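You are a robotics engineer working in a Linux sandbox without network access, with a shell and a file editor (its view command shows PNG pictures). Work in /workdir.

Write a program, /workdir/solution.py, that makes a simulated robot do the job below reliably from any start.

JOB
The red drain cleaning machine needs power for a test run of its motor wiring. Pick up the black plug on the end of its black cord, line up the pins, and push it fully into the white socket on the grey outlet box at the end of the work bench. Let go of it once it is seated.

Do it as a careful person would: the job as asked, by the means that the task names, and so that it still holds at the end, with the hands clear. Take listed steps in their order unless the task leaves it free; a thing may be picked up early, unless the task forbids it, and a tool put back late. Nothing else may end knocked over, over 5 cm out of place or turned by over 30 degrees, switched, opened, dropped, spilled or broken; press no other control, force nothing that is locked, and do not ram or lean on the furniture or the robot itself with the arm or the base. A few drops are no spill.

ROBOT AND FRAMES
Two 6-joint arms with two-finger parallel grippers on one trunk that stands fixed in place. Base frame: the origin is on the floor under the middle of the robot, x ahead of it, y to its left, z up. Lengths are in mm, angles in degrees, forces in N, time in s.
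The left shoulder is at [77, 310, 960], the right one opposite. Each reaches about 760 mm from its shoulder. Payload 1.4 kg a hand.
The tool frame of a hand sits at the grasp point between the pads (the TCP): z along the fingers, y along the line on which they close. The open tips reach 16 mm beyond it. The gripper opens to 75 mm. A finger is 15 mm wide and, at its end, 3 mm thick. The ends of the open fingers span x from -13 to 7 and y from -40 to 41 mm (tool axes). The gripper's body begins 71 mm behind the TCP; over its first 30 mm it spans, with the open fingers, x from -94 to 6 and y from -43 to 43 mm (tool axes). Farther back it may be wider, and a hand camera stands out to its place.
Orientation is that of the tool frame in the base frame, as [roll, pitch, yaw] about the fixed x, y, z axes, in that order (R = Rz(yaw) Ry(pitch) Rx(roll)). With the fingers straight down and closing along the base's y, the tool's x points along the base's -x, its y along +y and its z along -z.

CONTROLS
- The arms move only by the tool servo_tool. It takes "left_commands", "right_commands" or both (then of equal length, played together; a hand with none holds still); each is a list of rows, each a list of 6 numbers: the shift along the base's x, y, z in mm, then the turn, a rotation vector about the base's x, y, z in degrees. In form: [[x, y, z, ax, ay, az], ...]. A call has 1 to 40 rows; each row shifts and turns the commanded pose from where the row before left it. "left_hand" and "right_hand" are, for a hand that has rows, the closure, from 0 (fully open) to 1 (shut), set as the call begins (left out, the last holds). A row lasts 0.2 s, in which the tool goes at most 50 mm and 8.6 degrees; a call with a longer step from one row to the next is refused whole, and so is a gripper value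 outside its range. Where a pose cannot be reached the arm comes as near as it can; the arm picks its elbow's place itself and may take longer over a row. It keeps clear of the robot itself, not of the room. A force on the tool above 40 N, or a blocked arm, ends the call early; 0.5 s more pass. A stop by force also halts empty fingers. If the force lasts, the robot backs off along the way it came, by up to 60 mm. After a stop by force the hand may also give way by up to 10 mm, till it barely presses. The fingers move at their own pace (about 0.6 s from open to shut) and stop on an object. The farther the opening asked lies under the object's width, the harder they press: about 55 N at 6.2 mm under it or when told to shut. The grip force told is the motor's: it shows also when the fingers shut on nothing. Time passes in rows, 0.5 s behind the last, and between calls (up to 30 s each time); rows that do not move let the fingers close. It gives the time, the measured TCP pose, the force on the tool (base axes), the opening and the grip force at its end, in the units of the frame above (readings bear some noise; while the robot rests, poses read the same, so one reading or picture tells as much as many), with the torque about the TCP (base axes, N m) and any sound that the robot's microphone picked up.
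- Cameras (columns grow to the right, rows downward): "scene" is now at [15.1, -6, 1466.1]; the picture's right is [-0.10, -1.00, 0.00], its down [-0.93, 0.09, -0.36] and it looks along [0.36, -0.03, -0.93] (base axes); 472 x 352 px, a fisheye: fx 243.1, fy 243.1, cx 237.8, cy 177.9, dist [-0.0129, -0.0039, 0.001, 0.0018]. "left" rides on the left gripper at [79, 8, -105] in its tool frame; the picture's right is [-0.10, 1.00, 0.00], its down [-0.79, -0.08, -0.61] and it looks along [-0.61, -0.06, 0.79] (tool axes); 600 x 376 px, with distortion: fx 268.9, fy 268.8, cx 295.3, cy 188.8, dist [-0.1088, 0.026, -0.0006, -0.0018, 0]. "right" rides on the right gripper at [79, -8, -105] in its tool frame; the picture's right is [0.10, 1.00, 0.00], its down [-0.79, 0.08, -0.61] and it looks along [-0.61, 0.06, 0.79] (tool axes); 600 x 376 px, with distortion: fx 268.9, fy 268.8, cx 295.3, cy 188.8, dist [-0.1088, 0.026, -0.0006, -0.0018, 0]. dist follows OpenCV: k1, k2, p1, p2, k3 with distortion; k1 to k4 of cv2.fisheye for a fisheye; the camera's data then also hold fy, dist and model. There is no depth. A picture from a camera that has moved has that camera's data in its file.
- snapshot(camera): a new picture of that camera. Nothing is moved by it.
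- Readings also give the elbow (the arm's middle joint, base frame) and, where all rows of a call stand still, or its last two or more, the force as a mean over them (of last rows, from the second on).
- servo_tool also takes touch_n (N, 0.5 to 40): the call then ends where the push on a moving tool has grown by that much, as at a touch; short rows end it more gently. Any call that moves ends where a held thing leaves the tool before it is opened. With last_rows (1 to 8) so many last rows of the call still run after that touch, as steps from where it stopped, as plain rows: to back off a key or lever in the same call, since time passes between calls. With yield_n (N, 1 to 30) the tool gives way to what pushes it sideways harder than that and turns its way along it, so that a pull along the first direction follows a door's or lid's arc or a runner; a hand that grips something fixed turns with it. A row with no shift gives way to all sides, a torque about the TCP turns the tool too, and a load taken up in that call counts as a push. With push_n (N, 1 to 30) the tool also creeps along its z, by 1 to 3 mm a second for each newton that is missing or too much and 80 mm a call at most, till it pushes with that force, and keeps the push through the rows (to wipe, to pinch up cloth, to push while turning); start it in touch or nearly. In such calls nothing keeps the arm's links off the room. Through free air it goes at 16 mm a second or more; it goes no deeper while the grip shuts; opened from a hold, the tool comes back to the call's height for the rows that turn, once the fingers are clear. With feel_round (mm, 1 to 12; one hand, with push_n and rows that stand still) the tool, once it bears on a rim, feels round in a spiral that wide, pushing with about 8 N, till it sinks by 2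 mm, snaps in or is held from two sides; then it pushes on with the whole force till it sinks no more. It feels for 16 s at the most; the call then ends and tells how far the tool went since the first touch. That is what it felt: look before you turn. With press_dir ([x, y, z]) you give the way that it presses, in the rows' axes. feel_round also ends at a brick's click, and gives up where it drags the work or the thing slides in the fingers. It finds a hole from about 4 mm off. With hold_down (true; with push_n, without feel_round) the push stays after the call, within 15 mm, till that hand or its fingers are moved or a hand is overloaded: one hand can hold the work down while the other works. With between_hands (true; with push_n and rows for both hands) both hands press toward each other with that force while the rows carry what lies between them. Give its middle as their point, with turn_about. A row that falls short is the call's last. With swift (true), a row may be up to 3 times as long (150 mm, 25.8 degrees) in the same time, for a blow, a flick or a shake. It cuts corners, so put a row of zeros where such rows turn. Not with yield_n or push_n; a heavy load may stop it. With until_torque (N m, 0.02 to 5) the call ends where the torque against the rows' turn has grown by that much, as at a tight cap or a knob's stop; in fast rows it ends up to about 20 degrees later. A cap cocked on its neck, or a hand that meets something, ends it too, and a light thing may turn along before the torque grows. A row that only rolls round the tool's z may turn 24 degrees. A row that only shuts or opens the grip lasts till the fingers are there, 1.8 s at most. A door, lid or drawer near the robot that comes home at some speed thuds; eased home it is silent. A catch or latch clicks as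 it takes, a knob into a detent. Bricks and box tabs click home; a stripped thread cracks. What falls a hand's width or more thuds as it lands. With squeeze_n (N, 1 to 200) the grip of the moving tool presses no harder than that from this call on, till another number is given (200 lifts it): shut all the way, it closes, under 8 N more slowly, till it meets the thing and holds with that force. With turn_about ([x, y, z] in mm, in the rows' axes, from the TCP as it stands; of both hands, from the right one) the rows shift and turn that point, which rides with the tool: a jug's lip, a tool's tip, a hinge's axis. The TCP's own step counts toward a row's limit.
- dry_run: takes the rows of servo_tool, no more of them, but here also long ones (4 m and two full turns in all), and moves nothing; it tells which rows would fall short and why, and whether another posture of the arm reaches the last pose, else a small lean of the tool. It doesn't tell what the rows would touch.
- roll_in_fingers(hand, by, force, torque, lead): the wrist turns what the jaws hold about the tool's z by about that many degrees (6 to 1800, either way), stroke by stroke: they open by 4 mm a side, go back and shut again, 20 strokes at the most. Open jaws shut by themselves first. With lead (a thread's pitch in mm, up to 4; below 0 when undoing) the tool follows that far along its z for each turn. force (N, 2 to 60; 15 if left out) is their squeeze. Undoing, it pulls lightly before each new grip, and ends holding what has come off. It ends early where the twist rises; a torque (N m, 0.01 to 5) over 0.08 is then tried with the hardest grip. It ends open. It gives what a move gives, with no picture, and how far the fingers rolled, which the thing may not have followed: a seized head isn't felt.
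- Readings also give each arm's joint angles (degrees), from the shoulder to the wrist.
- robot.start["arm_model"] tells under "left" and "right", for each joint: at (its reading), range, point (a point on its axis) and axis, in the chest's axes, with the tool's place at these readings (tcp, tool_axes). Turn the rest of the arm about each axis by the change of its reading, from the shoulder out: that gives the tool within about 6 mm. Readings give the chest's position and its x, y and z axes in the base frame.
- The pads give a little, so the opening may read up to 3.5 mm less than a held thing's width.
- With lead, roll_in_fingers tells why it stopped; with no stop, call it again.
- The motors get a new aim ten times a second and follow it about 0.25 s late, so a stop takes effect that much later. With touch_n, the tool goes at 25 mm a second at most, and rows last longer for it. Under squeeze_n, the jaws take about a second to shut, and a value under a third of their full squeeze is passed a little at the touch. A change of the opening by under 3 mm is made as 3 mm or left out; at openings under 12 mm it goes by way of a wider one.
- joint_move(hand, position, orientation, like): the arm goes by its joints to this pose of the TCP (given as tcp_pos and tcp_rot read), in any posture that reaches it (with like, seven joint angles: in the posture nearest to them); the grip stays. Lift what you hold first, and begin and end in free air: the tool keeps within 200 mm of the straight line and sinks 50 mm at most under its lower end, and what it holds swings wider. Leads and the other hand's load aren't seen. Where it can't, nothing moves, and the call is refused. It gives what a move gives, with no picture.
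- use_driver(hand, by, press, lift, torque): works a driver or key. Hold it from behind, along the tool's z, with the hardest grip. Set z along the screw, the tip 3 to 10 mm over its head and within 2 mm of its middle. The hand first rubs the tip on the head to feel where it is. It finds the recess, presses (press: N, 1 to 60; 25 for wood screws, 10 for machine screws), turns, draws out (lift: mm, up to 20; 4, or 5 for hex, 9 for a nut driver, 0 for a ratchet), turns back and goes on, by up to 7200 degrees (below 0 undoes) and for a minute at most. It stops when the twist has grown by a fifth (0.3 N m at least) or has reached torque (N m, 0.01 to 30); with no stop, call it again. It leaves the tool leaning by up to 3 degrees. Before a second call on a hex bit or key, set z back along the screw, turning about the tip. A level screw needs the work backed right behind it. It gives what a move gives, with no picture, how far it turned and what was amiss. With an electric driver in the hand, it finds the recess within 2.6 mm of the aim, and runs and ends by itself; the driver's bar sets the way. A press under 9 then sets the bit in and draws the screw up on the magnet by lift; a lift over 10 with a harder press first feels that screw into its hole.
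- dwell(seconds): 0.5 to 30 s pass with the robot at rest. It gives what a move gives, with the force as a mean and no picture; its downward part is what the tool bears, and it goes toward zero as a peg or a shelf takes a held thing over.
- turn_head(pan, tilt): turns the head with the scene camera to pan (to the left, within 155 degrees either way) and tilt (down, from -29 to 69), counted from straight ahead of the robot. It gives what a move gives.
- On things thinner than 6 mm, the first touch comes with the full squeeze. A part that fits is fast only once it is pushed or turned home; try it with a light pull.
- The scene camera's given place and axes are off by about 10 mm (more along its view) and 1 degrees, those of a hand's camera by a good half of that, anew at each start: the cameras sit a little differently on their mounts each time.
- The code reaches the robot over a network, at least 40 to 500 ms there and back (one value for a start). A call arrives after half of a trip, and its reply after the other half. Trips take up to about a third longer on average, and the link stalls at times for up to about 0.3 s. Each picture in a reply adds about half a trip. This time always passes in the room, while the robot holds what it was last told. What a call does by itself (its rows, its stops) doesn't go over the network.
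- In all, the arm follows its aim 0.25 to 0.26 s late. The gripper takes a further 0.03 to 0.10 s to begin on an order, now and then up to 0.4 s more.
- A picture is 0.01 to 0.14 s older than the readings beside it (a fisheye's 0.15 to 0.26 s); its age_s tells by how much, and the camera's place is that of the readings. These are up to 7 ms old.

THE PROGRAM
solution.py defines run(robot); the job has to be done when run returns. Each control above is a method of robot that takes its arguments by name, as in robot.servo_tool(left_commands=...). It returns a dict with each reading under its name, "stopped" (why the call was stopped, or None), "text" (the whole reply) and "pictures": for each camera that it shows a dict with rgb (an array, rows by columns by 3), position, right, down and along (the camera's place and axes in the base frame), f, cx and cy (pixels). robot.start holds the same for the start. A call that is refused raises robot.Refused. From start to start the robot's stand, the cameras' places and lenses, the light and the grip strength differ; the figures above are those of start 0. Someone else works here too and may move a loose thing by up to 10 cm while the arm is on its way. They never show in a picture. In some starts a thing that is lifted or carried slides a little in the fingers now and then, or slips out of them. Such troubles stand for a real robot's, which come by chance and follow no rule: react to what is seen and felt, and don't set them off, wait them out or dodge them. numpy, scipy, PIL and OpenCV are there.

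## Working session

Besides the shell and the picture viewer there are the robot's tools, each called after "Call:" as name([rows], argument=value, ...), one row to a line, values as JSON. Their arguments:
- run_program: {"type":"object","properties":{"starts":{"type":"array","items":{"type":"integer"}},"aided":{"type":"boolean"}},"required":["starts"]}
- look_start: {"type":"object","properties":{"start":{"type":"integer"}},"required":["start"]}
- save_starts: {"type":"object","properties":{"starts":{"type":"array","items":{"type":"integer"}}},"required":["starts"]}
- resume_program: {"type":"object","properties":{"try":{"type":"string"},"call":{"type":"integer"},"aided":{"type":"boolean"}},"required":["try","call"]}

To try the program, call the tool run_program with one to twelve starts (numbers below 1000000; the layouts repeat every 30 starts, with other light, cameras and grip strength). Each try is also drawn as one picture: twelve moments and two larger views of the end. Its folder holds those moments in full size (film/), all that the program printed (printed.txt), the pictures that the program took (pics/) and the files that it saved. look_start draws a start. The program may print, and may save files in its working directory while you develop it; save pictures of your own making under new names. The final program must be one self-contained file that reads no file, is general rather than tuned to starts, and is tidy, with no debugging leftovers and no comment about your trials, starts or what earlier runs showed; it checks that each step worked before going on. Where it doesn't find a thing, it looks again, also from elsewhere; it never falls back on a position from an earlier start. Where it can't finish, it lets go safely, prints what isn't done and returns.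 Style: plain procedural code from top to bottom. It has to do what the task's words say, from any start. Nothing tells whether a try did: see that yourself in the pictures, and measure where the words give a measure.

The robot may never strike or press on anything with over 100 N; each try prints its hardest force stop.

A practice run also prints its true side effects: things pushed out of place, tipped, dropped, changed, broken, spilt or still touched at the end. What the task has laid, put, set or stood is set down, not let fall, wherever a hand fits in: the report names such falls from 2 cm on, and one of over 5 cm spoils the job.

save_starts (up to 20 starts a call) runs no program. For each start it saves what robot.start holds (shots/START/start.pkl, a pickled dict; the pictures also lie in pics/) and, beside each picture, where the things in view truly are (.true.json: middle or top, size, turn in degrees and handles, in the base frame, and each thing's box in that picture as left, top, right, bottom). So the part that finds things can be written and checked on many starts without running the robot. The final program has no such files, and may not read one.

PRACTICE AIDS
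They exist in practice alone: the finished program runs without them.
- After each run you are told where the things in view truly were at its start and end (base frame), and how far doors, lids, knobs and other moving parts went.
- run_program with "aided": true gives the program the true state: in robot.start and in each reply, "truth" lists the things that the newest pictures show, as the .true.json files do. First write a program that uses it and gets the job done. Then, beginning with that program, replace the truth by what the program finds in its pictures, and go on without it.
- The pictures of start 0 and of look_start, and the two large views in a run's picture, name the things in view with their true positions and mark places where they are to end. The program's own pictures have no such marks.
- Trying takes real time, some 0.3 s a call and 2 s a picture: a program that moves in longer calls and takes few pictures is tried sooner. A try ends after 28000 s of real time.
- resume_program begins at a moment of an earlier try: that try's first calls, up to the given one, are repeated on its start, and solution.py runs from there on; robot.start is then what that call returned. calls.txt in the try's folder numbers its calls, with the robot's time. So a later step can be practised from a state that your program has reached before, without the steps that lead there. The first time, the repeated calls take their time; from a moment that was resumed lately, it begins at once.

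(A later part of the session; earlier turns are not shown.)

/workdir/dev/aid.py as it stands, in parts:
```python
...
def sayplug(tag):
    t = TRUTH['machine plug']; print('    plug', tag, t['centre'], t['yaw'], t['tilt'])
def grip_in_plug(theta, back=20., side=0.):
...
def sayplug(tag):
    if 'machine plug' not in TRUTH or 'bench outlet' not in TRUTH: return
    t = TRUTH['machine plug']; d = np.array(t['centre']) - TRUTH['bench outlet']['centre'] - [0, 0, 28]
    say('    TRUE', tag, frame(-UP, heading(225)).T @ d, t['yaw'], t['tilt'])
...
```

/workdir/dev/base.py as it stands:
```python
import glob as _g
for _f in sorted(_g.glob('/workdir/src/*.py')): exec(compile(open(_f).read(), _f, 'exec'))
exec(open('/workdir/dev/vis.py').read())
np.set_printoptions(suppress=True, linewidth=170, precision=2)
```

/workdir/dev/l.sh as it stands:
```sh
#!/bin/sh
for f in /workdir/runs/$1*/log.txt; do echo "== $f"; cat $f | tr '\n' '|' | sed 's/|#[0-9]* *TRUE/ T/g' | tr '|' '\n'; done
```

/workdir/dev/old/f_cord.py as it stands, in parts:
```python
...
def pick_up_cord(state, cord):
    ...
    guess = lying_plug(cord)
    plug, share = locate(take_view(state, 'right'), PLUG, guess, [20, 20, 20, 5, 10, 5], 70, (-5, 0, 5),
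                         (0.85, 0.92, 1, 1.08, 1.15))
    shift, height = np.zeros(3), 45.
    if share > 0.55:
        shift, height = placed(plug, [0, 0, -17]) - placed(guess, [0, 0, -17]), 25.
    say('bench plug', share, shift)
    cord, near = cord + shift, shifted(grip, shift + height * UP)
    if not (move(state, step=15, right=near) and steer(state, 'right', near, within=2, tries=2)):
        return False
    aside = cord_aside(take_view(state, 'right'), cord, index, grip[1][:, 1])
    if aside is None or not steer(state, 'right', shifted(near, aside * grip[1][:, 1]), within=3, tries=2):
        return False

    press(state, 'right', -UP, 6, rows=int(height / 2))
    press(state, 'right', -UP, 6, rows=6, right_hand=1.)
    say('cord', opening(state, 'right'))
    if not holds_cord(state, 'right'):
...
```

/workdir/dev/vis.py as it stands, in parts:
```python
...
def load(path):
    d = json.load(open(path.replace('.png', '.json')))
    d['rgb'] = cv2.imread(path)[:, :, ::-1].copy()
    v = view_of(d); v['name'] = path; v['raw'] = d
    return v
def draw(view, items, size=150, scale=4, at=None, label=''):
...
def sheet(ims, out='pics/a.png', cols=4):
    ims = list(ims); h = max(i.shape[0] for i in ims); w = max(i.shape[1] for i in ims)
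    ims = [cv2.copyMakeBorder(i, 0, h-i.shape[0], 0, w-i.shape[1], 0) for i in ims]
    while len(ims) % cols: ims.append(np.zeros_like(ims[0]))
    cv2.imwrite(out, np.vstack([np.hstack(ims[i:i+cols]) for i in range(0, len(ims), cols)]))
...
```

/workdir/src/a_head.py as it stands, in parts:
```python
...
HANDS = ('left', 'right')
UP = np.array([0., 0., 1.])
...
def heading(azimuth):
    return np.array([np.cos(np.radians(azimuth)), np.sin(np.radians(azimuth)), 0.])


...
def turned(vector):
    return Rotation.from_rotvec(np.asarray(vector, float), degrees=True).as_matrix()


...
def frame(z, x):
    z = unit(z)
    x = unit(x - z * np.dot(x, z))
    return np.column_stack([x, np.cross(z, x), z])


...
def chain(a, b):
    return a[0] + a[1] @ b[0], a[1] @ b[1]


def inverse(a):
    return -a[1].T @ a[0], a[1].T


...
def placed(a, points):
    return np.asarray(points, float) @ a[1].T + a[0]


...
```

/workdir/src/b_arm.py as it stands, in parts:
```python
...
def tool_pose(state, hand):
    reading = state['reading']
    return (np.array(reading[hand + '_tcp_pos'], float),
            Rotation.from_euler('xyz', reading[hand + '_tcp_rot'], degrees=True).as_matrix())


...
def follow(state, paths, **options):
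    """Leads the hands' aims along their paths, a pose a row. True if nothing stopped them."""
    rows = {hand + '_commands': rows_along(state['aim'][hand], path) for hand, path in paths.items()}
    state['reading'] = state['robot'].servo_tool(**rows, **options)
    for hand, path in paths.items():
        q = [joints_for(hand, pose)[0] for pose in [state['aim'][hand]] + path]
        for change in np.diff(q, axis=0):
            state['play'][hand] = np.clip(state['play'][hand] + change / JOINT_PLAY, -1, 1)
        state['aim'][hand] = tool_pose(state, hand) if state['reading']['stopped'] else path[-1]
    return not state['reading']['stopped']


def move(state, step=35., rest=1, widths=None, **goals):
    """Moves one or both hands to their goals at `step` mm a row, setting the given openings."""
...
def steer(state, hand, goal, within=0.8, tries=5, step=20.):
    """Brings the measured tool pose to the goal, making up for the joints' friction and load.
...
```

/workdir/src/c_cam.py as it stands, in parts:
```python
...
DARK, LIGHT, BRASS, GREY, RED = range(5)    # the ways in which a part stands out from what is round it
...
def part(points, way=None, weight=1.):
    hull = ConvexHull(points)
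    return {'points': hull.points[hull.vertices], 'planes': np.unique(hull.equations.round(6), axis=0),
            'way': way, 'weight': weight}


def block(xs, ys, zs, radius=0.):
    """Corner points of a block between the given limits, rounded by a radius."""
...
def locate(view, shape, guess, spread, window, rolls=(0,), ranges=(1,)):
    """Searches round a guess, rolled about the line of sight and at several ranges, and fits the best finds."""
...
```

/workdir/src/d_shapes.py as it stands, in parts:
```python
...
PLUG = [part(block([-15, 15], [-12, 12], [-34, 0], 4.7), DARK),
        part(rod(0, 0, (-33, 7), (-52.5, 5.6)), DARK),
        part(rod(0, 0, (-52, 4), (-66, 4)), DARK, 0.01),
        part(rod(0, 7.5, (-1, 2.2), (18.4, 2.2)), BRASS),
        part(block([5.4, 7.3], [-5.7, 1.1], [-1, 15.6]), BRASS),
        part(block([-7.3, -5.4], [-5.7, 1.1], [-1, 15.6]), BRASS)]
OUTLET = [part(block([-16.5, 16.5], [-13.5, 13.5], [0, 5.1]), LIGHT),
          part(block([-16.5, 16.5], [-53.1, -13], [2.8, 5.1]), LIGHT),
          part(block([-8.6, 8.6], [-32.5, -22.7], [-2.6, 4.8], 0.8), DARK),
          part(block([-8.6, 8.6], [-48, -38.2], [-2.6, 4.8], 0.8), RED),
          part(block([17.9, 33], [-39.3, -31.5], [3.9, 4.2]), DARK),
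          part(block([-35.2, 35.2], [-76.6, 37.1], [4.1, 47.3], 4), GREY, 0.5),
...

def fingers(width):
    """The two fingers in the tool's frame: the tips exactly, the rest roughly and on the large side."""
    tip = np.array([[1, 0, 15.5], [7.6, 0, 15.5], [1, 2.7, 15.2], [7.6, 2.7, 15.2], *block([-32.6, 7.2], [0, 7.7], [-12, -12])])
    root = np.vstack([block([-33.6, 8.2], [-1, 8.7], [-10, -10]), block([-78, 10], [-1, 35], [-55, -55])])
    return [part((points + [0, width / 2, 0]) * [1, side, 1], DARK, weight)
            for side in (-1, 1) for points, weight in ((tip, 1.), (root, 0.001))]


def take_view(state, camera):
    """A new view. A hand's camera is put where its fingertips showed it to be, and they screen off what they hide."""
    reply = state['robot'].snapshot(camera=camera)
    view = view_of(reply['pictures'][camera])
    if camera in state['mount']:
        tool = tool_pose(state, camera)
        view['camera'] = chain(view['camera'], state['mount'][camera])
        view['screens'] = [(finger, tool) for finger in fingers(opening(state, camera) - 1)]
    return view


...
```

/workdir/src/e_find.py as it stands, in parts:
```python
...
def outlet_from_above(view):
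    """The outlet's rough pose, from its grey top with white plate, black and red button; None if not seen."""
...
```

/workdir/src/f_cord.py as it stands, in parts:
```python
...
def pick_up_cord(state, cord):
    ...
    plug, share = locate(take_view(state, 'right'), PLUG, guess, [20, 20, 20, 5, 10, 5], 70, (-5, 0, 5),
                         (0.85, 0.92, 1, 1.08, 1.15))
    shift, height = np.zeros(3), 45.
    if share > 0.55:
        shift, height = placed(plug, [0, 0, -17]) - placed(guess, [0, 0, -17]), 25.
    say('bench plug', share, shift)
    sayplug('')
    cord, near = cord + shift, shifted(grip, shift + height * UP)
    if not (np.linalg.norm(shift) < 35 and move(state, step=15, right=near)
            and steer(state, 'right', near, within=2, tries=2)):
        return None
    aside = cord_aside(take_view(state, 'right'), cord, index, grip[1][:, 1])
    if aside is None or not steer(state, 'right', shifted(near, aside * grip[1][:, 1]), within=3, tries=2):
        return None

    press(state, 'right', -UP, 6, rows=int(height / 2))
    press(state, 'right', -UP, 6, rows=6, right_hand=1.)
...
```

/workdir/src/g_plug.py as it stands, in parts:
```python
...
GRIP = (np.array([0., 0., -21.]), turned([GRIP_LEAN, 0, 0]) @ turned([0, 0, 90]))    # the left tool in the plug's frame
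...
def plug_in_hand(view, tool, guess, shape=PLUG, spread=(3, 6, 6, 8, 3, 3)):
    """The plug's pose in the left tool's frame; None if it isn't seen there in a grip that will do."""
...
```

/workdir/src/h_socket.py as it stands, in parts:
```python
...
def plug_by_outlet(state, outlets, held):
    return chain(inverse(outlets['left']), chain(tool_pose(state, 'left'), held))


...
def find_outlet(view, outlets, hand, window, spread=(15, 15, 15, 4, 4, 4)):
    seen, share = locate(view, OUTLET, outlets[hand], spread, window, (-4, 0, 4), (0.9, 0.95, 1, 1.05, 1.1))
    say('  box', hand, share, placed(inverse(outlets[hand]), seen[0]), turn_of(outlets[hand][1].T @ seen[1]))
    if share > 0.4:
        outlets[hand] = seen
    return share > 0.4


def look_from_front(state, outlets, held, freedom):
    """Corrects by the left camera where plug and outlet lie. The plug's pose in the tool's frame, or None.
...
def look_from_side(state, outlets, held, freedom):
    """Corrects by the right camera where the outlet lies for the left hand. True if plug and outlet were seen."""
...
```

```bash
cd /workdir; dev/l.sh 033 | cut -c1-170
```

```text
== /workdir/runs/033_start0/log.txt
#10 bench plug 0.78 [5.6,1.4,8.1] T  [-188.8,109.6,62.0] 135.00 90
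#14 aside -6.00 0.49
#17 cord 7.90 T  [-188.8,109.6,62.0] 135.00 90
#22 hanging 0.82 [-95.5,-45.9,68.7] [-4.3,41.8,15.3] 3.72
#25 hanging 0.84 [-92.4,-54.0,71.5] [-3.5,42.9,19.2] 11.65
#27 approach 90 0.80 [-183.0,83.0,-159.9] [3.5,42.2,1.3]
#29 approach 40 0.95 [-178.7,83.3,-161.0] [3.9,42.7,3.9]
#32 approach 12 0.85 [-178.2,83.4,-161.7] [4.7,42.8,2.8] T 29.20 [-205.1,104.7,-149.0] -139.00 45
#38 held 0.89 [-1.6,-2.5,0.8] [-2.8,-0.3,2.5] -7.12
#42   box left 0.60 [12.1,-20.9,-13.6] [2.6,-0.9,0.4]
#46 held 0.70 [-1.8,-1.2,1.9] [-4.7,-0.3,2.2] -6.40
#46   box left 0.59 [1.4,4.8,1.0] [-0.6,-0.1,-0.4]
#47   box right 0.74 [2.6,-18.7,-7.8] [0.6,-2.3,-1.0]
#47   side 0.60 [-2.0,-3.9,-46.6] [-1.4,0.2,-0.1] -> [-2.0,5.6,-46.7] [-1.9,0.2,3.5] T  [-2.1,3.5,-46.0] -132.00 3
#51 held 0.73 [-1.4,-1.6,2.2] [-4.5,0.0,2.1] -6.01
#51   box left 0.53 [0.8,12.1,-0.5] [-0.2,0.9,0.0]
#52   box right 0.72 [-0.3,0.5,0.1] [0.0,-0.2,0.0]
#52   side 0.47 [1.3,-12.8,-28.5] [0.8,-0.5,0.2] -> [1.2,-3.0,-29.2] [0.7,-0.5,0.1] T  [2.1,-3.5,-29.0] -129.00 1
#56 held 0.81 [-1.7,-2.1,2.6] [-4.4,-0.0,2.1] -5.66
#56   box left 0.52 [0.2,10.5,-1.3] [-0.2,-0.1,0.1]
#57   box right 0.68 [0.2,-0.1,-0.2] [-0.1,0.1,-0.1]
#57   side 0.56 [0.1,-11.2,-26.0] [-0.0,0.0,-0.3] -> [0.1,-0.6,-26.6] [-0.1,0.1,-0.4] T  [0.7,-2.1,-26.0] -129.00 2
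#61 held 0.72 [-1.5,-2.1,2.4] [-4.4,-0.0,2.1] -5.86
#61   box left 0.26 [-4.5,0.0,-0.0] [0.0,-0.1,0.0]
#61 take back 29.20 7.90
#70 hanging 0.82 [-117.0,-7.2,80.9] [-1.4,33.6,7.8] 39.97
#72 approach 90 0.54 [-182.2,114.1,-179.2] [7.5,39.8,-5.4]
#75 approach 40 0.53 [-173.1,103.5,-178.9] [8.5,41.2,-0.8]
#78 approach 12 0.50 [-168.3,85.4,-180.7] [15.1,41.1,11.5] T 29.50 [-190.2,88.4,-172.0] -161.00 50
#84 held 0.81 [-1.7,19.6,-0.2] [3.3,0.3,3.1] -6.98
#88 hanging 0.81 [-99.6,-26.1,72.8] [2.9,41.2,18.3] 35.76
#90 approach 90 0.76 [-180.8,110.6,-177.5] [14.4,37.2,-1.1]
#92 approach 40 0.83 [-174.6,99.0,-177.2] [17.3,38.5,2.0]
#95 approach 12 0.65 [-170.7,82.4,-178.6] [19.6,41.1,9.1] T 36.70 [-189.5,99.0,-166.0] -171.00 55
#104 hanging 0.73 [-96.5,-25.5,76.2] [0.1,42.3,9.5] 41.79
#106 approach 90 0.51 [-183.0,108.4,-174.7] [9.0,42.2,-5.8]
#108 approach 40 0.55 [-174.2,101.9,-172.1] [10.1,42.7,-3.0]
#111 approach 12 0.47 [-166.2,84.6,-171.4] [11.4,44.4,3.2] T 0.00 [-203.6,73.5,-158.0] -166.00 52
#121 the plug could not be seated 59.40 7.60 T  [-225.6,146.4,62.0] 166.00 90
#130 bench plug 0.67 [11.3,1.3,11.2] T  [-224.2,142.1,62.0] 166.00 90
#134 aside 15.00 0.52
#137 cord 7.60 T  [-224.2,142.1,62.0] 165.00 90
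#142 hanging 0.74 [-64.0,-66.8,29.6] [-5.1,40.1,1.8] 1.02
#145 hanging 0.73 [-66.6,-68.1,36.2] [-5.2,40.8,3.6] 16.77
#147 approach 90 0.70 [-167.9,75.7,-217.8] [7.1,38.3,2.1]
#150 approach 40 0.78 [-159.6,66.3,-211.5] [15.0,38.1,23.0]
#153 approach 12 0.84 [-160.0,72.5,-218.9] [18.5,33.7,22.4] T 29.50 [-178.2,101.8,-205.0] -165.00 37
#159 held 0.78 [-2.2,1.7,-1.7] [-4.0,0.3,0.3] -9.86
#163   box left 0.68 [12.0,-20.4,-13.8] [0.8,-0.7,3.7]
#168 held 0.69 [-1.6,1.2,-0.0] [-6.7,-0.1,0.7] -8.71
#168   box left 0.67 [0.9,1.8,1.6] [1.0,0.2,-0.3]
#169   box right 0.74 [2.1,-20.0,-8.5] [0.9,-2.4,2.4]
#169   side 0.65 [-0.8,-2.5,-49.2] [-3.6,-0.6,1.0] -> [-1.0,4.0,-49.8] [-7.4,-0.6,0.7] T  [0.0,0.0,-49.0] -136.00 6
#173 held 0.77 [-1.4,1.4,0.0] [-6.9,-0.2,0.7] -8.71
#173   box left 0.56 [0.7,11.8,-1.4] [-0.7,0.3,-0.1]
#174   box right 0.67 [-0.2,0.6,-0.3] [0.0,-0.1,-0.1]
#174   side 0.62 [0.0,-10.0,-25.7] [-0.0,-0.2,-0.1] -> [-0.1,-1.3,-26.8] [-0.5,-0.2,-0.1] T  [-0.0,-2.8,-26.0] -135.00 1
#177 held 0.91 [-1.5,1.4,0.2] [-6.9,0.1,0.7] -8.51
#177   box left 0.23 [-4.6,0.0,-3.3] [0.0,0.3,0.0]
#177 take back 29.20 7.90
#186 hanging 0.74 [-95.6,11.7,34.7] [-0.5,9.5,8.9] 45.49
#188 approach 90 0.49 [-165.7,141.4,-244.5] [1.4,13.9,-4.4]
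#192 approach 40 0.35 [-143.3,129.9,-231.7] [2.0,20.0,9.1]
#196 hanging 0.77 [-90.2,7.3,35.9] [-1.7,11.6,9.5] 42.13
#198 approach 90 0.47 [-164.4,137.6,-244.2] [1.4,15.1,-3.9]
#202 approach 40 0.37 [-147.1,142.9,-231.8] [3.1,22.7,2.6]
#206 hanging 0.73 [-89.8,8.2,36.8] [-1.5,12.1,9.6] 42.92
#208 approach 90 0.50 [-162.8,134.0,-243.5] [2.6,15.4,-3.7]
#212 approach 40 0.38 [-141.7,128.3,-230.0] [4.1,20.8,9.7]
#218 the plug could not be seated 59.80 7.60 T  [-206.5,234.8,56.0] -144.00 94
#223 the cord could not be picked up 74.90 74.90 T  [-209.3,231.9,57.0] -140.00 93
#227 the cord could not be picked up 74.90 74.90 T  [-209.3,231.9,57.0] -140.00 93
#231 the cord could not be picked up 74.90 74.90 T  [-209.3,231.9,57.0] -140.00 93 T end [-209.3,231.9,57.0] -140.00 93
== /workdir/runs/033_start1/log.txt
#10 bench plug 0.84 [-24.2,-4.3,2.6] T  [-188.8,109.6,62.0] 135.00 90
#13 aside -6.00 0.44
#16 cord 8.00 T  [-189.5,110.3,62.0] 133.00 90
#21 hanging 0.73 [-84.3,-23.6,61.0] [-0.4,46.0,9.8] 44.21
#23 approach 90 0.74 [-174.0,96.3,-204.7] [9.7,44.1,-7.7]
#25 approach 40 0.83 [-169.5,99.1,-205.3] [9.0,44.4,-7.1]
#28 approach 12 0.84 [-169.0,100.3,-204.4] [9.2,44.4,-5.7] T 29.20 [-208.6,91.2,-181.0] -127.00 47
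#34 held 0.74 [0.3,-0.4,0.3] [0.8,0.2,2.0] -6.96
#38   box left 0.60 [27.9,9.3,-19.1] [3.1,1.8,0.7]
#43 held 0.77 [1.3,-0.7,-1.0] [0.6,0.3,1.7] -8.24
#43   box left 0.70 [3.1,2.4,2.7] [0.4,0.2,0.3]
#44   box right 0.77 [15.3,11.2,3.9] [0.9,1.3,0.9]
#44   side 0.73 [-3.0,-3.6,-47.5] [-0.4,0.0,-0.4] -> [-3.0,1.1,-48.0] [-1.2,0.0,1.9] T  [-3.5,0.7,-48.0] -132.00 2
#48 held 0.76 [1.0,-0.7,-1.0] [0.6,0.3,1.7] -8.24
#48   box left 0.56 [0.1,9.2,0.3] [-0.5,-0.2,1.0]
#49   box right 0.75 [-0.0,0.4,-0.3] [-0.1,-0.1,0.1]
#49   side 0.74 [0.9,-8.3,-27.4] [0.1,0.4,-1.0] -> [1.0,-0.7,-27.8] [0.3,0.4,-0.9] T  [1.4,-1.4,-27.0] -130.00 1
#51 held 0.68 [0.7,-0.7,-0.4] [0.6,0.9,1.7] -7.68
#51   box left 0.35 [-3.7,0.0,-0.3] [0.0,0.1,0.0]
#51 take back 29.20 8.00
#60 hanging 0.44 [-89.7,29.2,81.5] [-3.1,26.0,2.6] 61.26
#62 hanging 0.50 [-97.4,25.5,79.2] [-0.2,21.7,0.5] 64.32
#64 hanging 0.62 [-93.4,11.7,80.9] [-2.5,38.1,7.6] 47.91
#66 approach 90 0.41 [-172.5,100.2,-188.7] [6.1,44.9,-4.8]
#70 hanging 0.24 [-204.0,46.9,118.9] [-1.2,9.3,7.7] 52.98
#72 hanging 0.32 [-73.6,-80.3,113.8] [-5.1,77.3,7.0] 36.91
#74 hanging 0.36 [-47.8,-129.8,-90.6] [-5.6,80.3,9.2] -0.88
#78 hanging 0.38 [-88.5,7.8,98.2] [-4.2,32.3,2.4] 58.83
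#80 hanging 0.56 [-91.5,19.3,95.8] [-4.0,21.3,-5.7] 66.10
#82 approach 90 0.23 [-158.8,123.6,-185.7] [1.4,28.2,-22.8]
#88 the plug could not be seated 60.20 8.20 T  [-159.8,230.5,54.0] 52.00 103
#97 bench plug 0.75 [-14.3,4.7,-2.1] T  [-144.2,215.0,61.0] -157.00 90
#101 aside -20.00 0.04
#101 the cord could not be picked up 75.00 45.00 T  [-142.8,217.8,62.0] -158.00 90
#110 bench plug 0.77 [-14.6,6.8,-1.3] T  [-138.6,213.5,60.0] -157.00 90
#114 aside 1.00 0.05
#114 the cord could not be picked up 75.00 45.00 T  [-132.2,219.9,62.0] -162.00 90
#123 bench plug 0.76 [-12.5,10.0,-4.0] T  [-127.3,213.5,60.0] -159.00 90
#127 aside -17.00 0.08
#127 the cord could not be picked up 75.00 44.90 T  [-125.2,218.5,62.0] -162.00 90
#136 bench plug 0.74 [-13.2,6.3,-2.5] T  [-120.9,212.8,60.0] -159.00 90
#140 aside -18.00 0.05
#140 the cord could not be picked up 75.00 44.90 T  [-118.1,218.5,62.0] -162.00 90 T end [-116.0,215.0,60.0] -159.00 90
== /workdir/runs/033_start2/log.txt
#9 bench plug 0.83 [-33.9,19.7,-3.9] T  [-188.8,109.6,62.0] 135.00 90
#9 the cord could not be picked up 75.00 45.00 T  [-188.8,109.6,62.0] 135.00 90
#18 bench plug 0.86 [-36.5,19.2,-3.9] T  [-188.8,109.6,62.0] 135.00 90
#18 the cord could not be picked up 75.00 45.00 T  [-188.8,109.6,62.0] 135.00 90
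#27 bench plug 0.88 [-34.2,19.0,-4.0] T  [-188.8,109.6,62.0] 135.00 90
#27 the cord could not be picked up 75.00 45.00 T  [-188.8,109.6,62.0] 135.00 90
#36 bench plug 0.80 [-36.4,19.5,-4.0] T  [-188.8,109.6,62.0] 135.00 90
#36 the cord could not be picked up 75.00 45.00 T  [-188.8,109.6,62.0] 135.00 90
#45 bench plug 0.83 [-36.8,19.3,-4.0] T  [-188.8,109.6,62.0] 135.00 90
#45 the cord could not be picked up 75.00 45.00 T  [-188.8,109.6,62.0] 135.00 90 T end [-188.8,109.6,62.0] 135.00 90
== /workdir/runs/033_start7/log.txt
#9 bench plug 0.81 [-37.1,-16.6,-6.8] T  [-189.5,110.3,62.0] 135.00 90
#9 the cord could not be picked up 75.00 45.10 T  [-189.5,110.3,62.0] 135.00 90
#17 bench plug 0.80 [-35.0,-14.1,-6.9] T  [-189.5,110.3,62.0] 135.00 90
#17 the cord could not be picked up 75.00 45.10 T  [-189.5,110.3,62.0] 135.00 90
#26 bench plug 0.82 [-36.6,-16.8,-7.3] T  [-189.5,110.3,62.0] 135.00 90
#26 the cord could not be picked up 75.00 45.10 T  [-189.5,110.3,62.0] 135.00 90
#34 bench plug 0.81 [-36.8,-16.4,-7.0] T  [-189.5,110.3,62.0] 135.00 90
#34 the cord could not be picked up 75.00 45.10 T  [-189.5,110.3,62.0] 135.00 90
#42 bench plug 0.79 [-34.3,-14.0,-7.1] T  [-189.5,110.3,62.0] 135.00 90
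#42 the cord could not be picked up 75.00 45.10 T  [-189.5,110.3,62.0] 135.00 90 T end [-189.5,110.3,62.0] 135.00 90
```

```bash
cd /workdir; cat > dev/m16.py <<'E'
exec(open('dev/base.py').read())
st,kw,log=pickle.load(open('runs/030_start0/state.pkl','rb')); held=kw['held']
NOM=(np.array([79,8,-105.]),Rotation.from_matrix(np.array([[-.1,1,0],[-.79,-.08,-.61],[-.61,-.06,.79]]).T).as_matrix())
L=sorted(glob.glob('runs/032_start0/pics/*left.png'))[-5:]
T=[(-1.4,2.8,-46),(1.4,-2.8,-25),(.7,.7,-14),(0,-1.4,-9),(0,-1.4,-4)]
ims=[]
for f,t in zip(L,T):
    v=load(f); tool=chain(v['camera'],inverse(NOM)); v['camera']=chain(v['camera'],st['mount']['left']); v['screens']=[(p,tool) for p in fingers(28)]
    p,s=locate(v,PLUG if t[2]<-20 else PLUG[:3],chain(tool,held),[3,1,6,1,3,1],20)
    print(placed(inverse(p),v['camera'][0]),s)
    box=chain(p,inverse((np.array(t),turned([0,0,-2]))))
    ims.append(draw(v,[(OUTLET,box),(PLUG,p)],size=280,scale=3,at=(295,130)))
sheet([ims[0],ims[1],ims[3]],cols=2)
E
python3 dev/m16.py
```

```text
[  0.94 125.76  13.13] 0.6324808483165628
[  0.29 127.97  15.85] 0.7179372374898851
[  2.05 127.47  14.67] 0.7805920927205504
[  1.77 127.61  14.93] 0.8076998287403556
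[  1.67 127.64  15.15] 0.7902508794068077
```

View /workdir/pics/a.png

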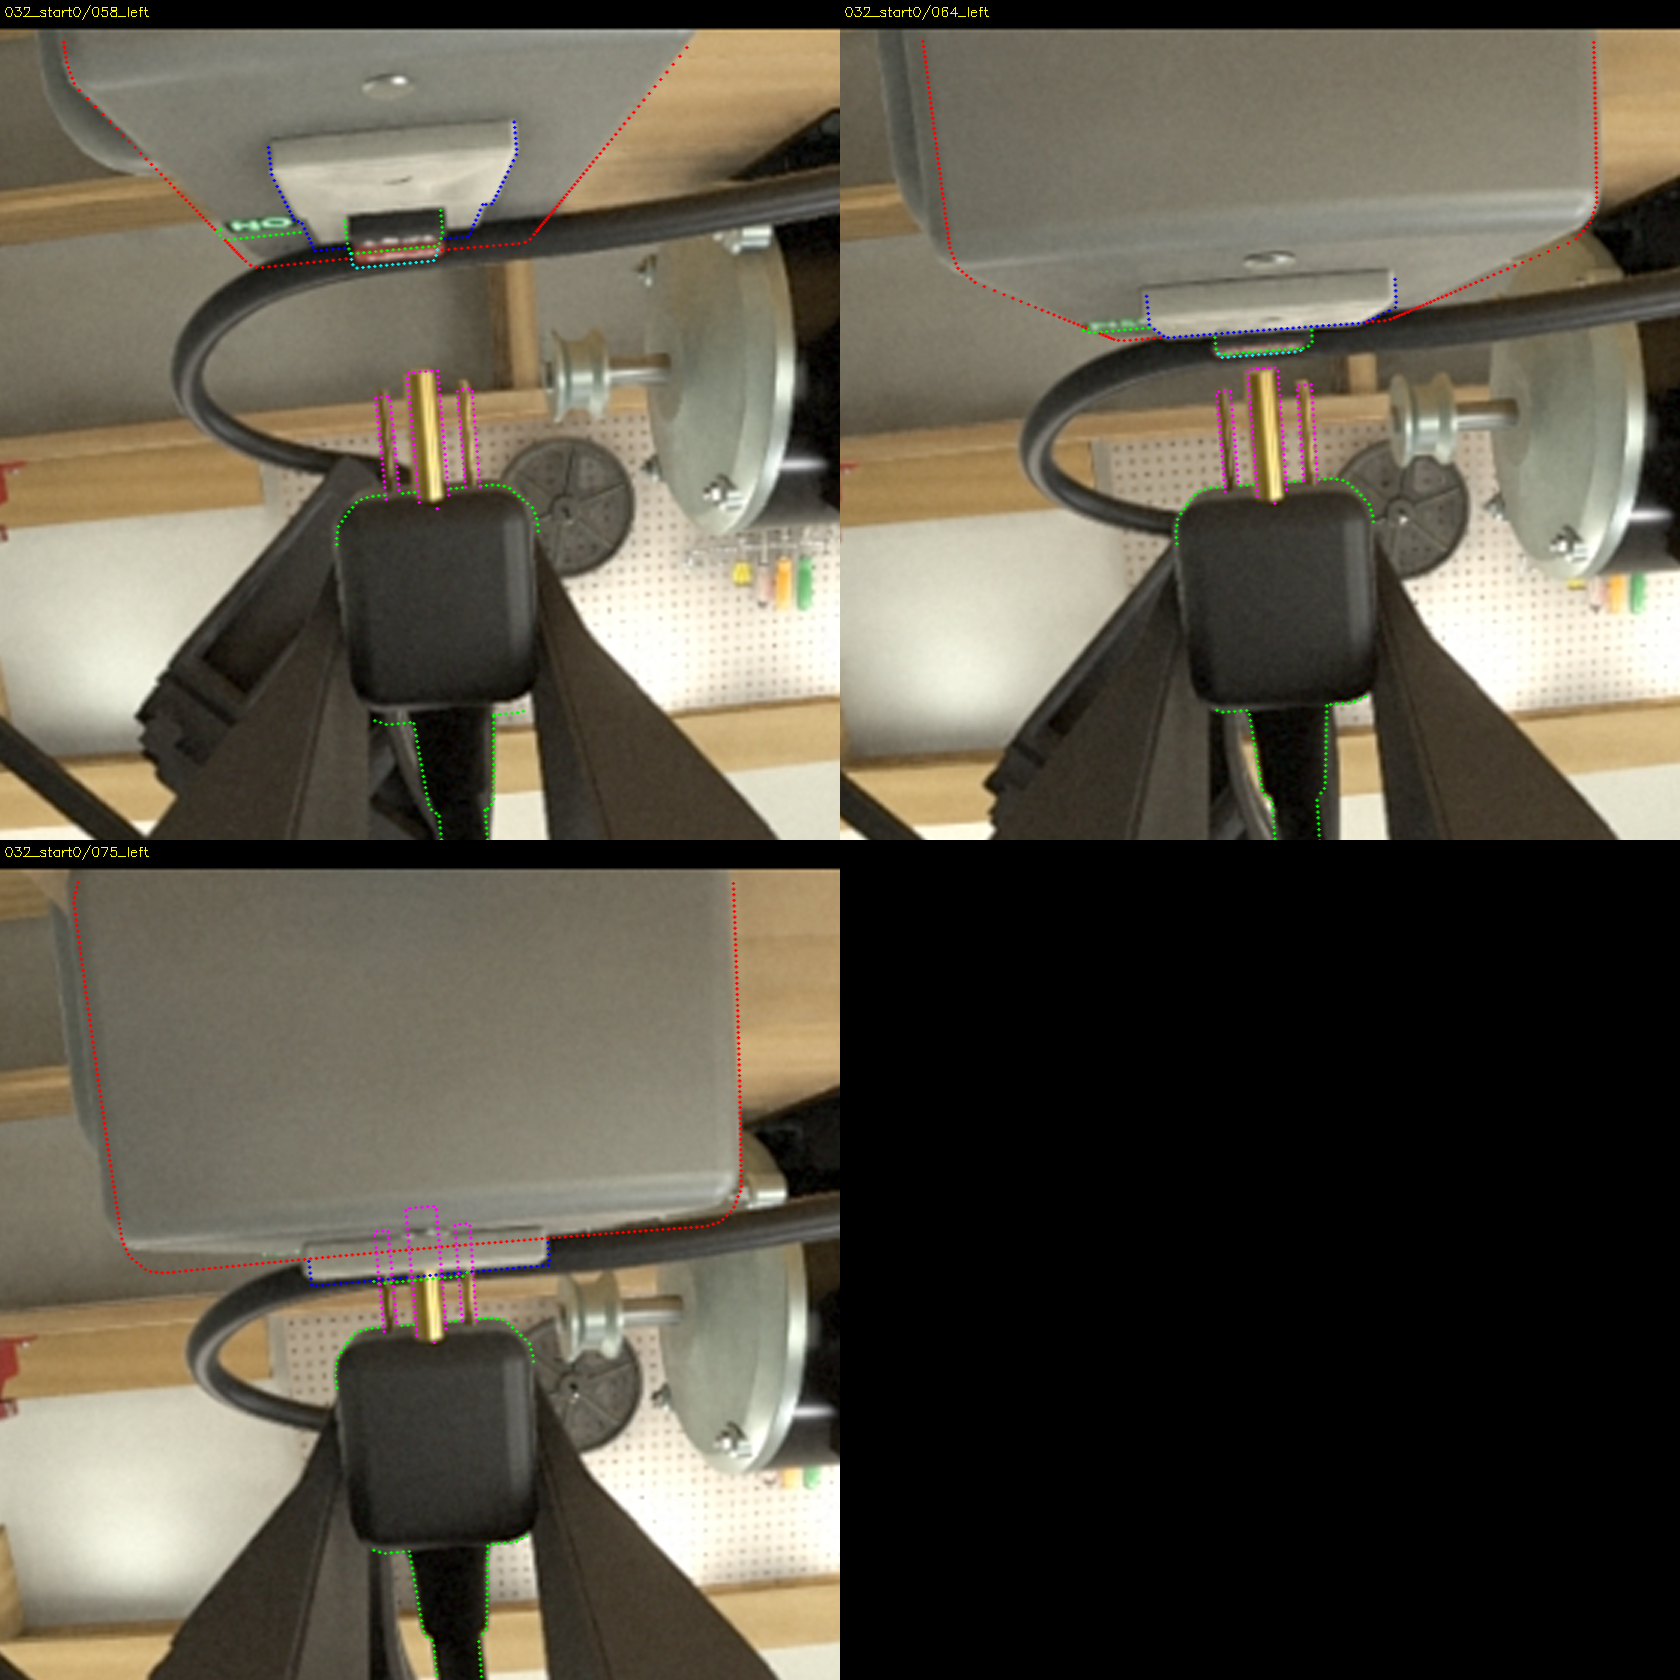

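```bash
cd /workdir; python3 - <<'E'
s=open('src/d_shapes.py').read()
a=s.index('OUTLET = ['); b=s.index('def fingers')
s=s[:a]+'''OUTLET = [part(block([-16.5, 16.5], [-13.5, 13.5], [0, 4]), LIGHT),                 # socket
          part(block([-16.5, 16.5], [-53.1, -13], [2.8, 4]), LIGHT),               # plate
          part(block([-8.6, 8.6], [-32.5, -22.7], [-2.6, 2.7]), DARK),             # test button
          part(block([-8.6, 8.6], [-48, -38.2], [-2.6, 2.7]), RED),                # reset button
          part(block([17.9, 33], [-39.3, -31.5], [3.9, 4]), DARK),                 # display
          part(block([-35.2, 35.2], [-76.6, 37.1], [4.1, 47.3], 4), GREY, 0.5),    # box
          part(block([30, 70], [-32, -8], [14, 90], 8), GREY, 0.001)]              # conduit


'''+s[b:]
open('src/d_shapes.py','w').write(s)
s=open('src/f_cord.py').read()
s=s.replace("np.linalg.norm(shift) < 35 and ","")
s=s.replace("""    if not (move(state, step=15, right=near)
            and steer(state, 'right', near, within=2, tries=2)):""","""    if not (move(state, step=15, right=near) and steer(state, 'right', near, within=2, tries=2)):""")
open('src/f_cord.py','w').write(s)
E
cat > dev/replay.py <<'E'
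exec(open('/workdir/dev/base.py').read())
OUT=[]
def say(*a):
    f = lambda x: str(np.round(x, 1).tolist()).replace(' ', '') if isinstance(x, np.ndarray) else '%.2f' % x if isinstance(x, (float, np.floating)) else str(x)
    OUT.append(' '.join(map(f,a)))
def sayplug(*a): pass
def tell(*a): pass
def shots(run):
    """snapshots of a run: dicts with call, camera, file, reading, truth"""
    st,kw,log=pickle.load(open('/workdir/runs/%s/state.pkl'%run,'rb'))
    fs=[f for f in sorted(glob.glob('/workdir/runs/%s/pics/*.png'%run)) if not f.split('/')[-1].startswith('000')]
    out=[]; reading=None; truth={}; i=0
    for n,(name,k,rep) in enumerate(log):
        for t in rep.get('truth',[]) or []: truth[t['name']]=t
        if name=='snapshot':
            while k['camera'] not in fs[i]: i+=1
            out.append(dict(call=n+1,camera=k['camera'],file=fs[i],reading=reading,truth=dict(truth))); i+=1
        elif name=='servo_tool': reading=rep
    return st,out
B=frame(-UP,heading(225))
def true_rel(s):
    t=s['truth']['machine plug']; return B.T@(np.array(t['centre'])-s['truth']['bench outlet']['centre']-[0,0,28]), t['yaw']+135, t['tilt']
class Fake:
    def __init__(s): s.next={}
    def snapshot(s,camera):
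        f=s.next[camera]['file']; d=json.load(open(f.replace('.png','.json'))); d['rgb']=cv2.imread(f)[:,:,::-1].copy(); return {'pictures':{camera:d}}
def at(st,*ss):
    st['robot']=st.get('robot') or Fake()
    for s in ss: st['robot'].next[s['camera']]=s
    st['reading']=ss[0]['reading']; return st
def view_at(st,s):
    v=take_view(at(st,s),s['camera']); v['name']=s['file']; return v
E
cat > dev/m17.py <<'E'
exec(open('dev/replay.py').read())
ims=[]
for run,first,pairs in (('033_start0',42,(46,51,56,61)),('033_start0',163,(168,173,177)),('033_start1',38,(43,48,51))):
    st,S=shots(run); C={s['call']:s for s in S}
    o=outlet_from_above(view_at(st,[s for s in S if s['camera']=='scene'][0])); outlets={h:o for h in HANDS}
    g=C[first-4]; held=plug_in_hand(view_at(st,g),tool_pose(st,'left'),inverse(GRIP))
    find_outlet(view_at(st,C[first]),outlets,'left',70)
    for c,fr in zip(pairs,(1,.2,.2,0) if len(pairs)==4 else (1,.2,0)):
        at(st,C[c]); h=look_from_front(st,outlets,held,fr); held=h or held
        v=view_at(st,C[c]); ims.append(draw(v,[(OUTLET,outlets['left']),(PLUG,chain(tool_pose(st,'left'),held))],size=280,scale=1.6,at=(295,130)))
        if c+1 in C: at(st,C[c+1]); look_from_side(st,outlets,held,fr)
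        say('   TRUE',*true_rel(C[c]),'est',plug_by_outlet(st,outlets,held)[0])
print('\n'.join(OUT)); sheet(ims)
E
python3 dev/m17.py
```

```text
held 0.89 [-1.6,-2.5,0.8] [-2.8,-0.3,2.5] -7.12
  box left 0.72 [12.2,-22.3,-13.1] [2.9,-0.9,0.3]
held 0.70 [-1.8,-1.2,1.9] [-4.7,-0.3,2.2] -6.40
  box left 0.71 [1.2,0.4,0.4] [-0.1,0.4,-0.0]
  box right 0.64 [2.6,-19.6,-8.1] [0.7,-1.6,-1.4]
  side 0.66 [-1.4,0.6,-46.4] [-2.2,-0.3,-0.6] -> [-1.4,7.0,-46.5] [-4.3,-0.3,-1.1]
   TRUE [-2.1,3.5,-46.0] 3.00 3 est [-1.4,7.0,-46.5]
held 0.73 [-1.4,-1.6,2.2] [-4.5,0.0,2.1] -6.01
  box left 0.38 [-5.9,-0.1,-2.8] [0.8,-0.4,-0.2]
  box right 0.64 [0.2,-0.0,-0.2] [0.2,-0.0,0.1]
  side 0.68 [1.9,0.7,-28.1] [-1.9,-0.6,-4.3] -> [1.6,-1.4,-28.7] [-2.0,-0.6,-4.4]
   TRUE [2.1,-3.5,-29.0] 6.00 1 est [1.6,-1.4,-28.7]
held 0.80 [-1.7,-1.8,2.6] [-4.5,0.0,2.2] -5.65
  box left 0.37 [-4.2,1.0,-4.2] [0.6,-0.4,-0.1]
  box right 0.63 [-0.0,0.2,0.0] [-0.1,-0.0,-0.2]
  side 0.70 [0.6,0.6,-26.5] [-3.1,-0.1,-4.7] -> [0.6,0.8,-26.5] [-3.3,-0.1,-4.7]
   TRUE [0.7,-2.1,-26.0] 6.00 2 est [0.6,0.8,-26.5]
held 0.72 [-1.6,-1.2,2.6] [-4.7,0.2,2.2] -5.72
  box left 0.36 [-4.6,0.0,-1.6] [0.0,-0.6,0.0]
   TRUE [-0.7,-2.1,-7.0] 6.00 2 est [0.2,2.4,-6.5]
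held 0.78 [-2.2,1.7,-1.7] [-4.0,0.3,0.3] -9.86
  box left 0.75 [12.2,-22.0,-13.3] [1.2,-0.9,0.2]
held 0.69 [-1.6,1.2,-0.0] [-6.7,-0.1,0.7] -8.71
  box left 0.73 [0.8,1.5,1.0] [0.4,0.4,-0.4]
  box right 0.60 [0.9,-19.2,-7.9] [0.8,-1.9,-2.0]
  side 0.66 [-0.7,-1.3,-49.2] [-3.4,-0.6,0.9] -> [-0.9,4.1,-49.8] [-7.4,-0.6,1.1]
   TRUE [0.0,0.0,-49.0] -1.00 6 est [-0.9,4.1,-49.8]
held 0.77 [-1.4,1.4,0.0] [-6.9,-0.2,0.7] -8.71
  box left 0.53 [-3.5,0.6,-0.9] [0.0,-0.5,0.0]
  box right 0.62 [-0.1,0.7,-0.2] [0.2,-0.1,-0.3]
  side 0.42 [4.0,1.0,-26.1] [-0.8,0.5,0.2] -> [3.7,-3.8,-27.9] [-0.4,0.5,0.2]
   TRUE [-0.0,-2.8,-26.0] 0.00 1 est [4.0,1.0,-26.1]
held 0.91 [-1.5,1.4,0.2] [-6.9,0.1,0.7] -8.51
  box left 0.29 [-1.2,0.0,-3.2] [0.0,0.8,0.0]
   TRUE [0.7,-2.1,-7.0] 0.00 2 est [4.6,2.7,-6.4]
held 0.74 [0.3,-0.4,0.3] [0.8,0.2,2.0] -6.96
  box left 0.63 [27.5,8.5,-21.1] [1.3,1.7,0.2]
held 0.77 [1.3,-0.7,-1.0] [0.6,0.3,1.7] -8.24
  box left 0.68 [3.6,-2.8,3.7] [0.6,0.1,0.6]
  box right 0.74 [11.8,13.7,6.0] [0.5,1.5,-0.1]
  side 0.83 [-3.3,3.5,-46.6] [1.2,0.2,-0.2] -> [-3.4,2.1,-48.5] [-0.7,0.2,2.0]
   TRUE [-3.5,0.7,-48.0] 3.00 2 est [-3.4,2.1,-48.5]
held 0.76 [1.0,-0.7,-1.0] [0.6,0.3,1.7] -8.24
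  box left 0.70 [-0.7,7.0,0.2] [-0.2,-0.1,1.9]
  box right 0.70 [1.4,-0.5,-1.0] [0.1,0.1,-0.2]
  side 0.80 [1.4,-5.4,-27.7] [0.3,0.5,-1.8] -> [1.4,-1.0,-28.0] [0.6,0.5,-1.7]
   TRUE [1.4,-1.4,-27.0] 5.00 1 est [1.4,-1.0,-28.0]
held 0.68 [0.7,-0.7,-0.4] [0.6,0.9,1.7] -7.68
  box left 0.45 [-3.1,0.0,-0.2] [-0.0,0.8,0.0]
   TRUE [0.7,-2.1,-7.0] 4.00 1 est [3.9,-0.7,-7.9]
```

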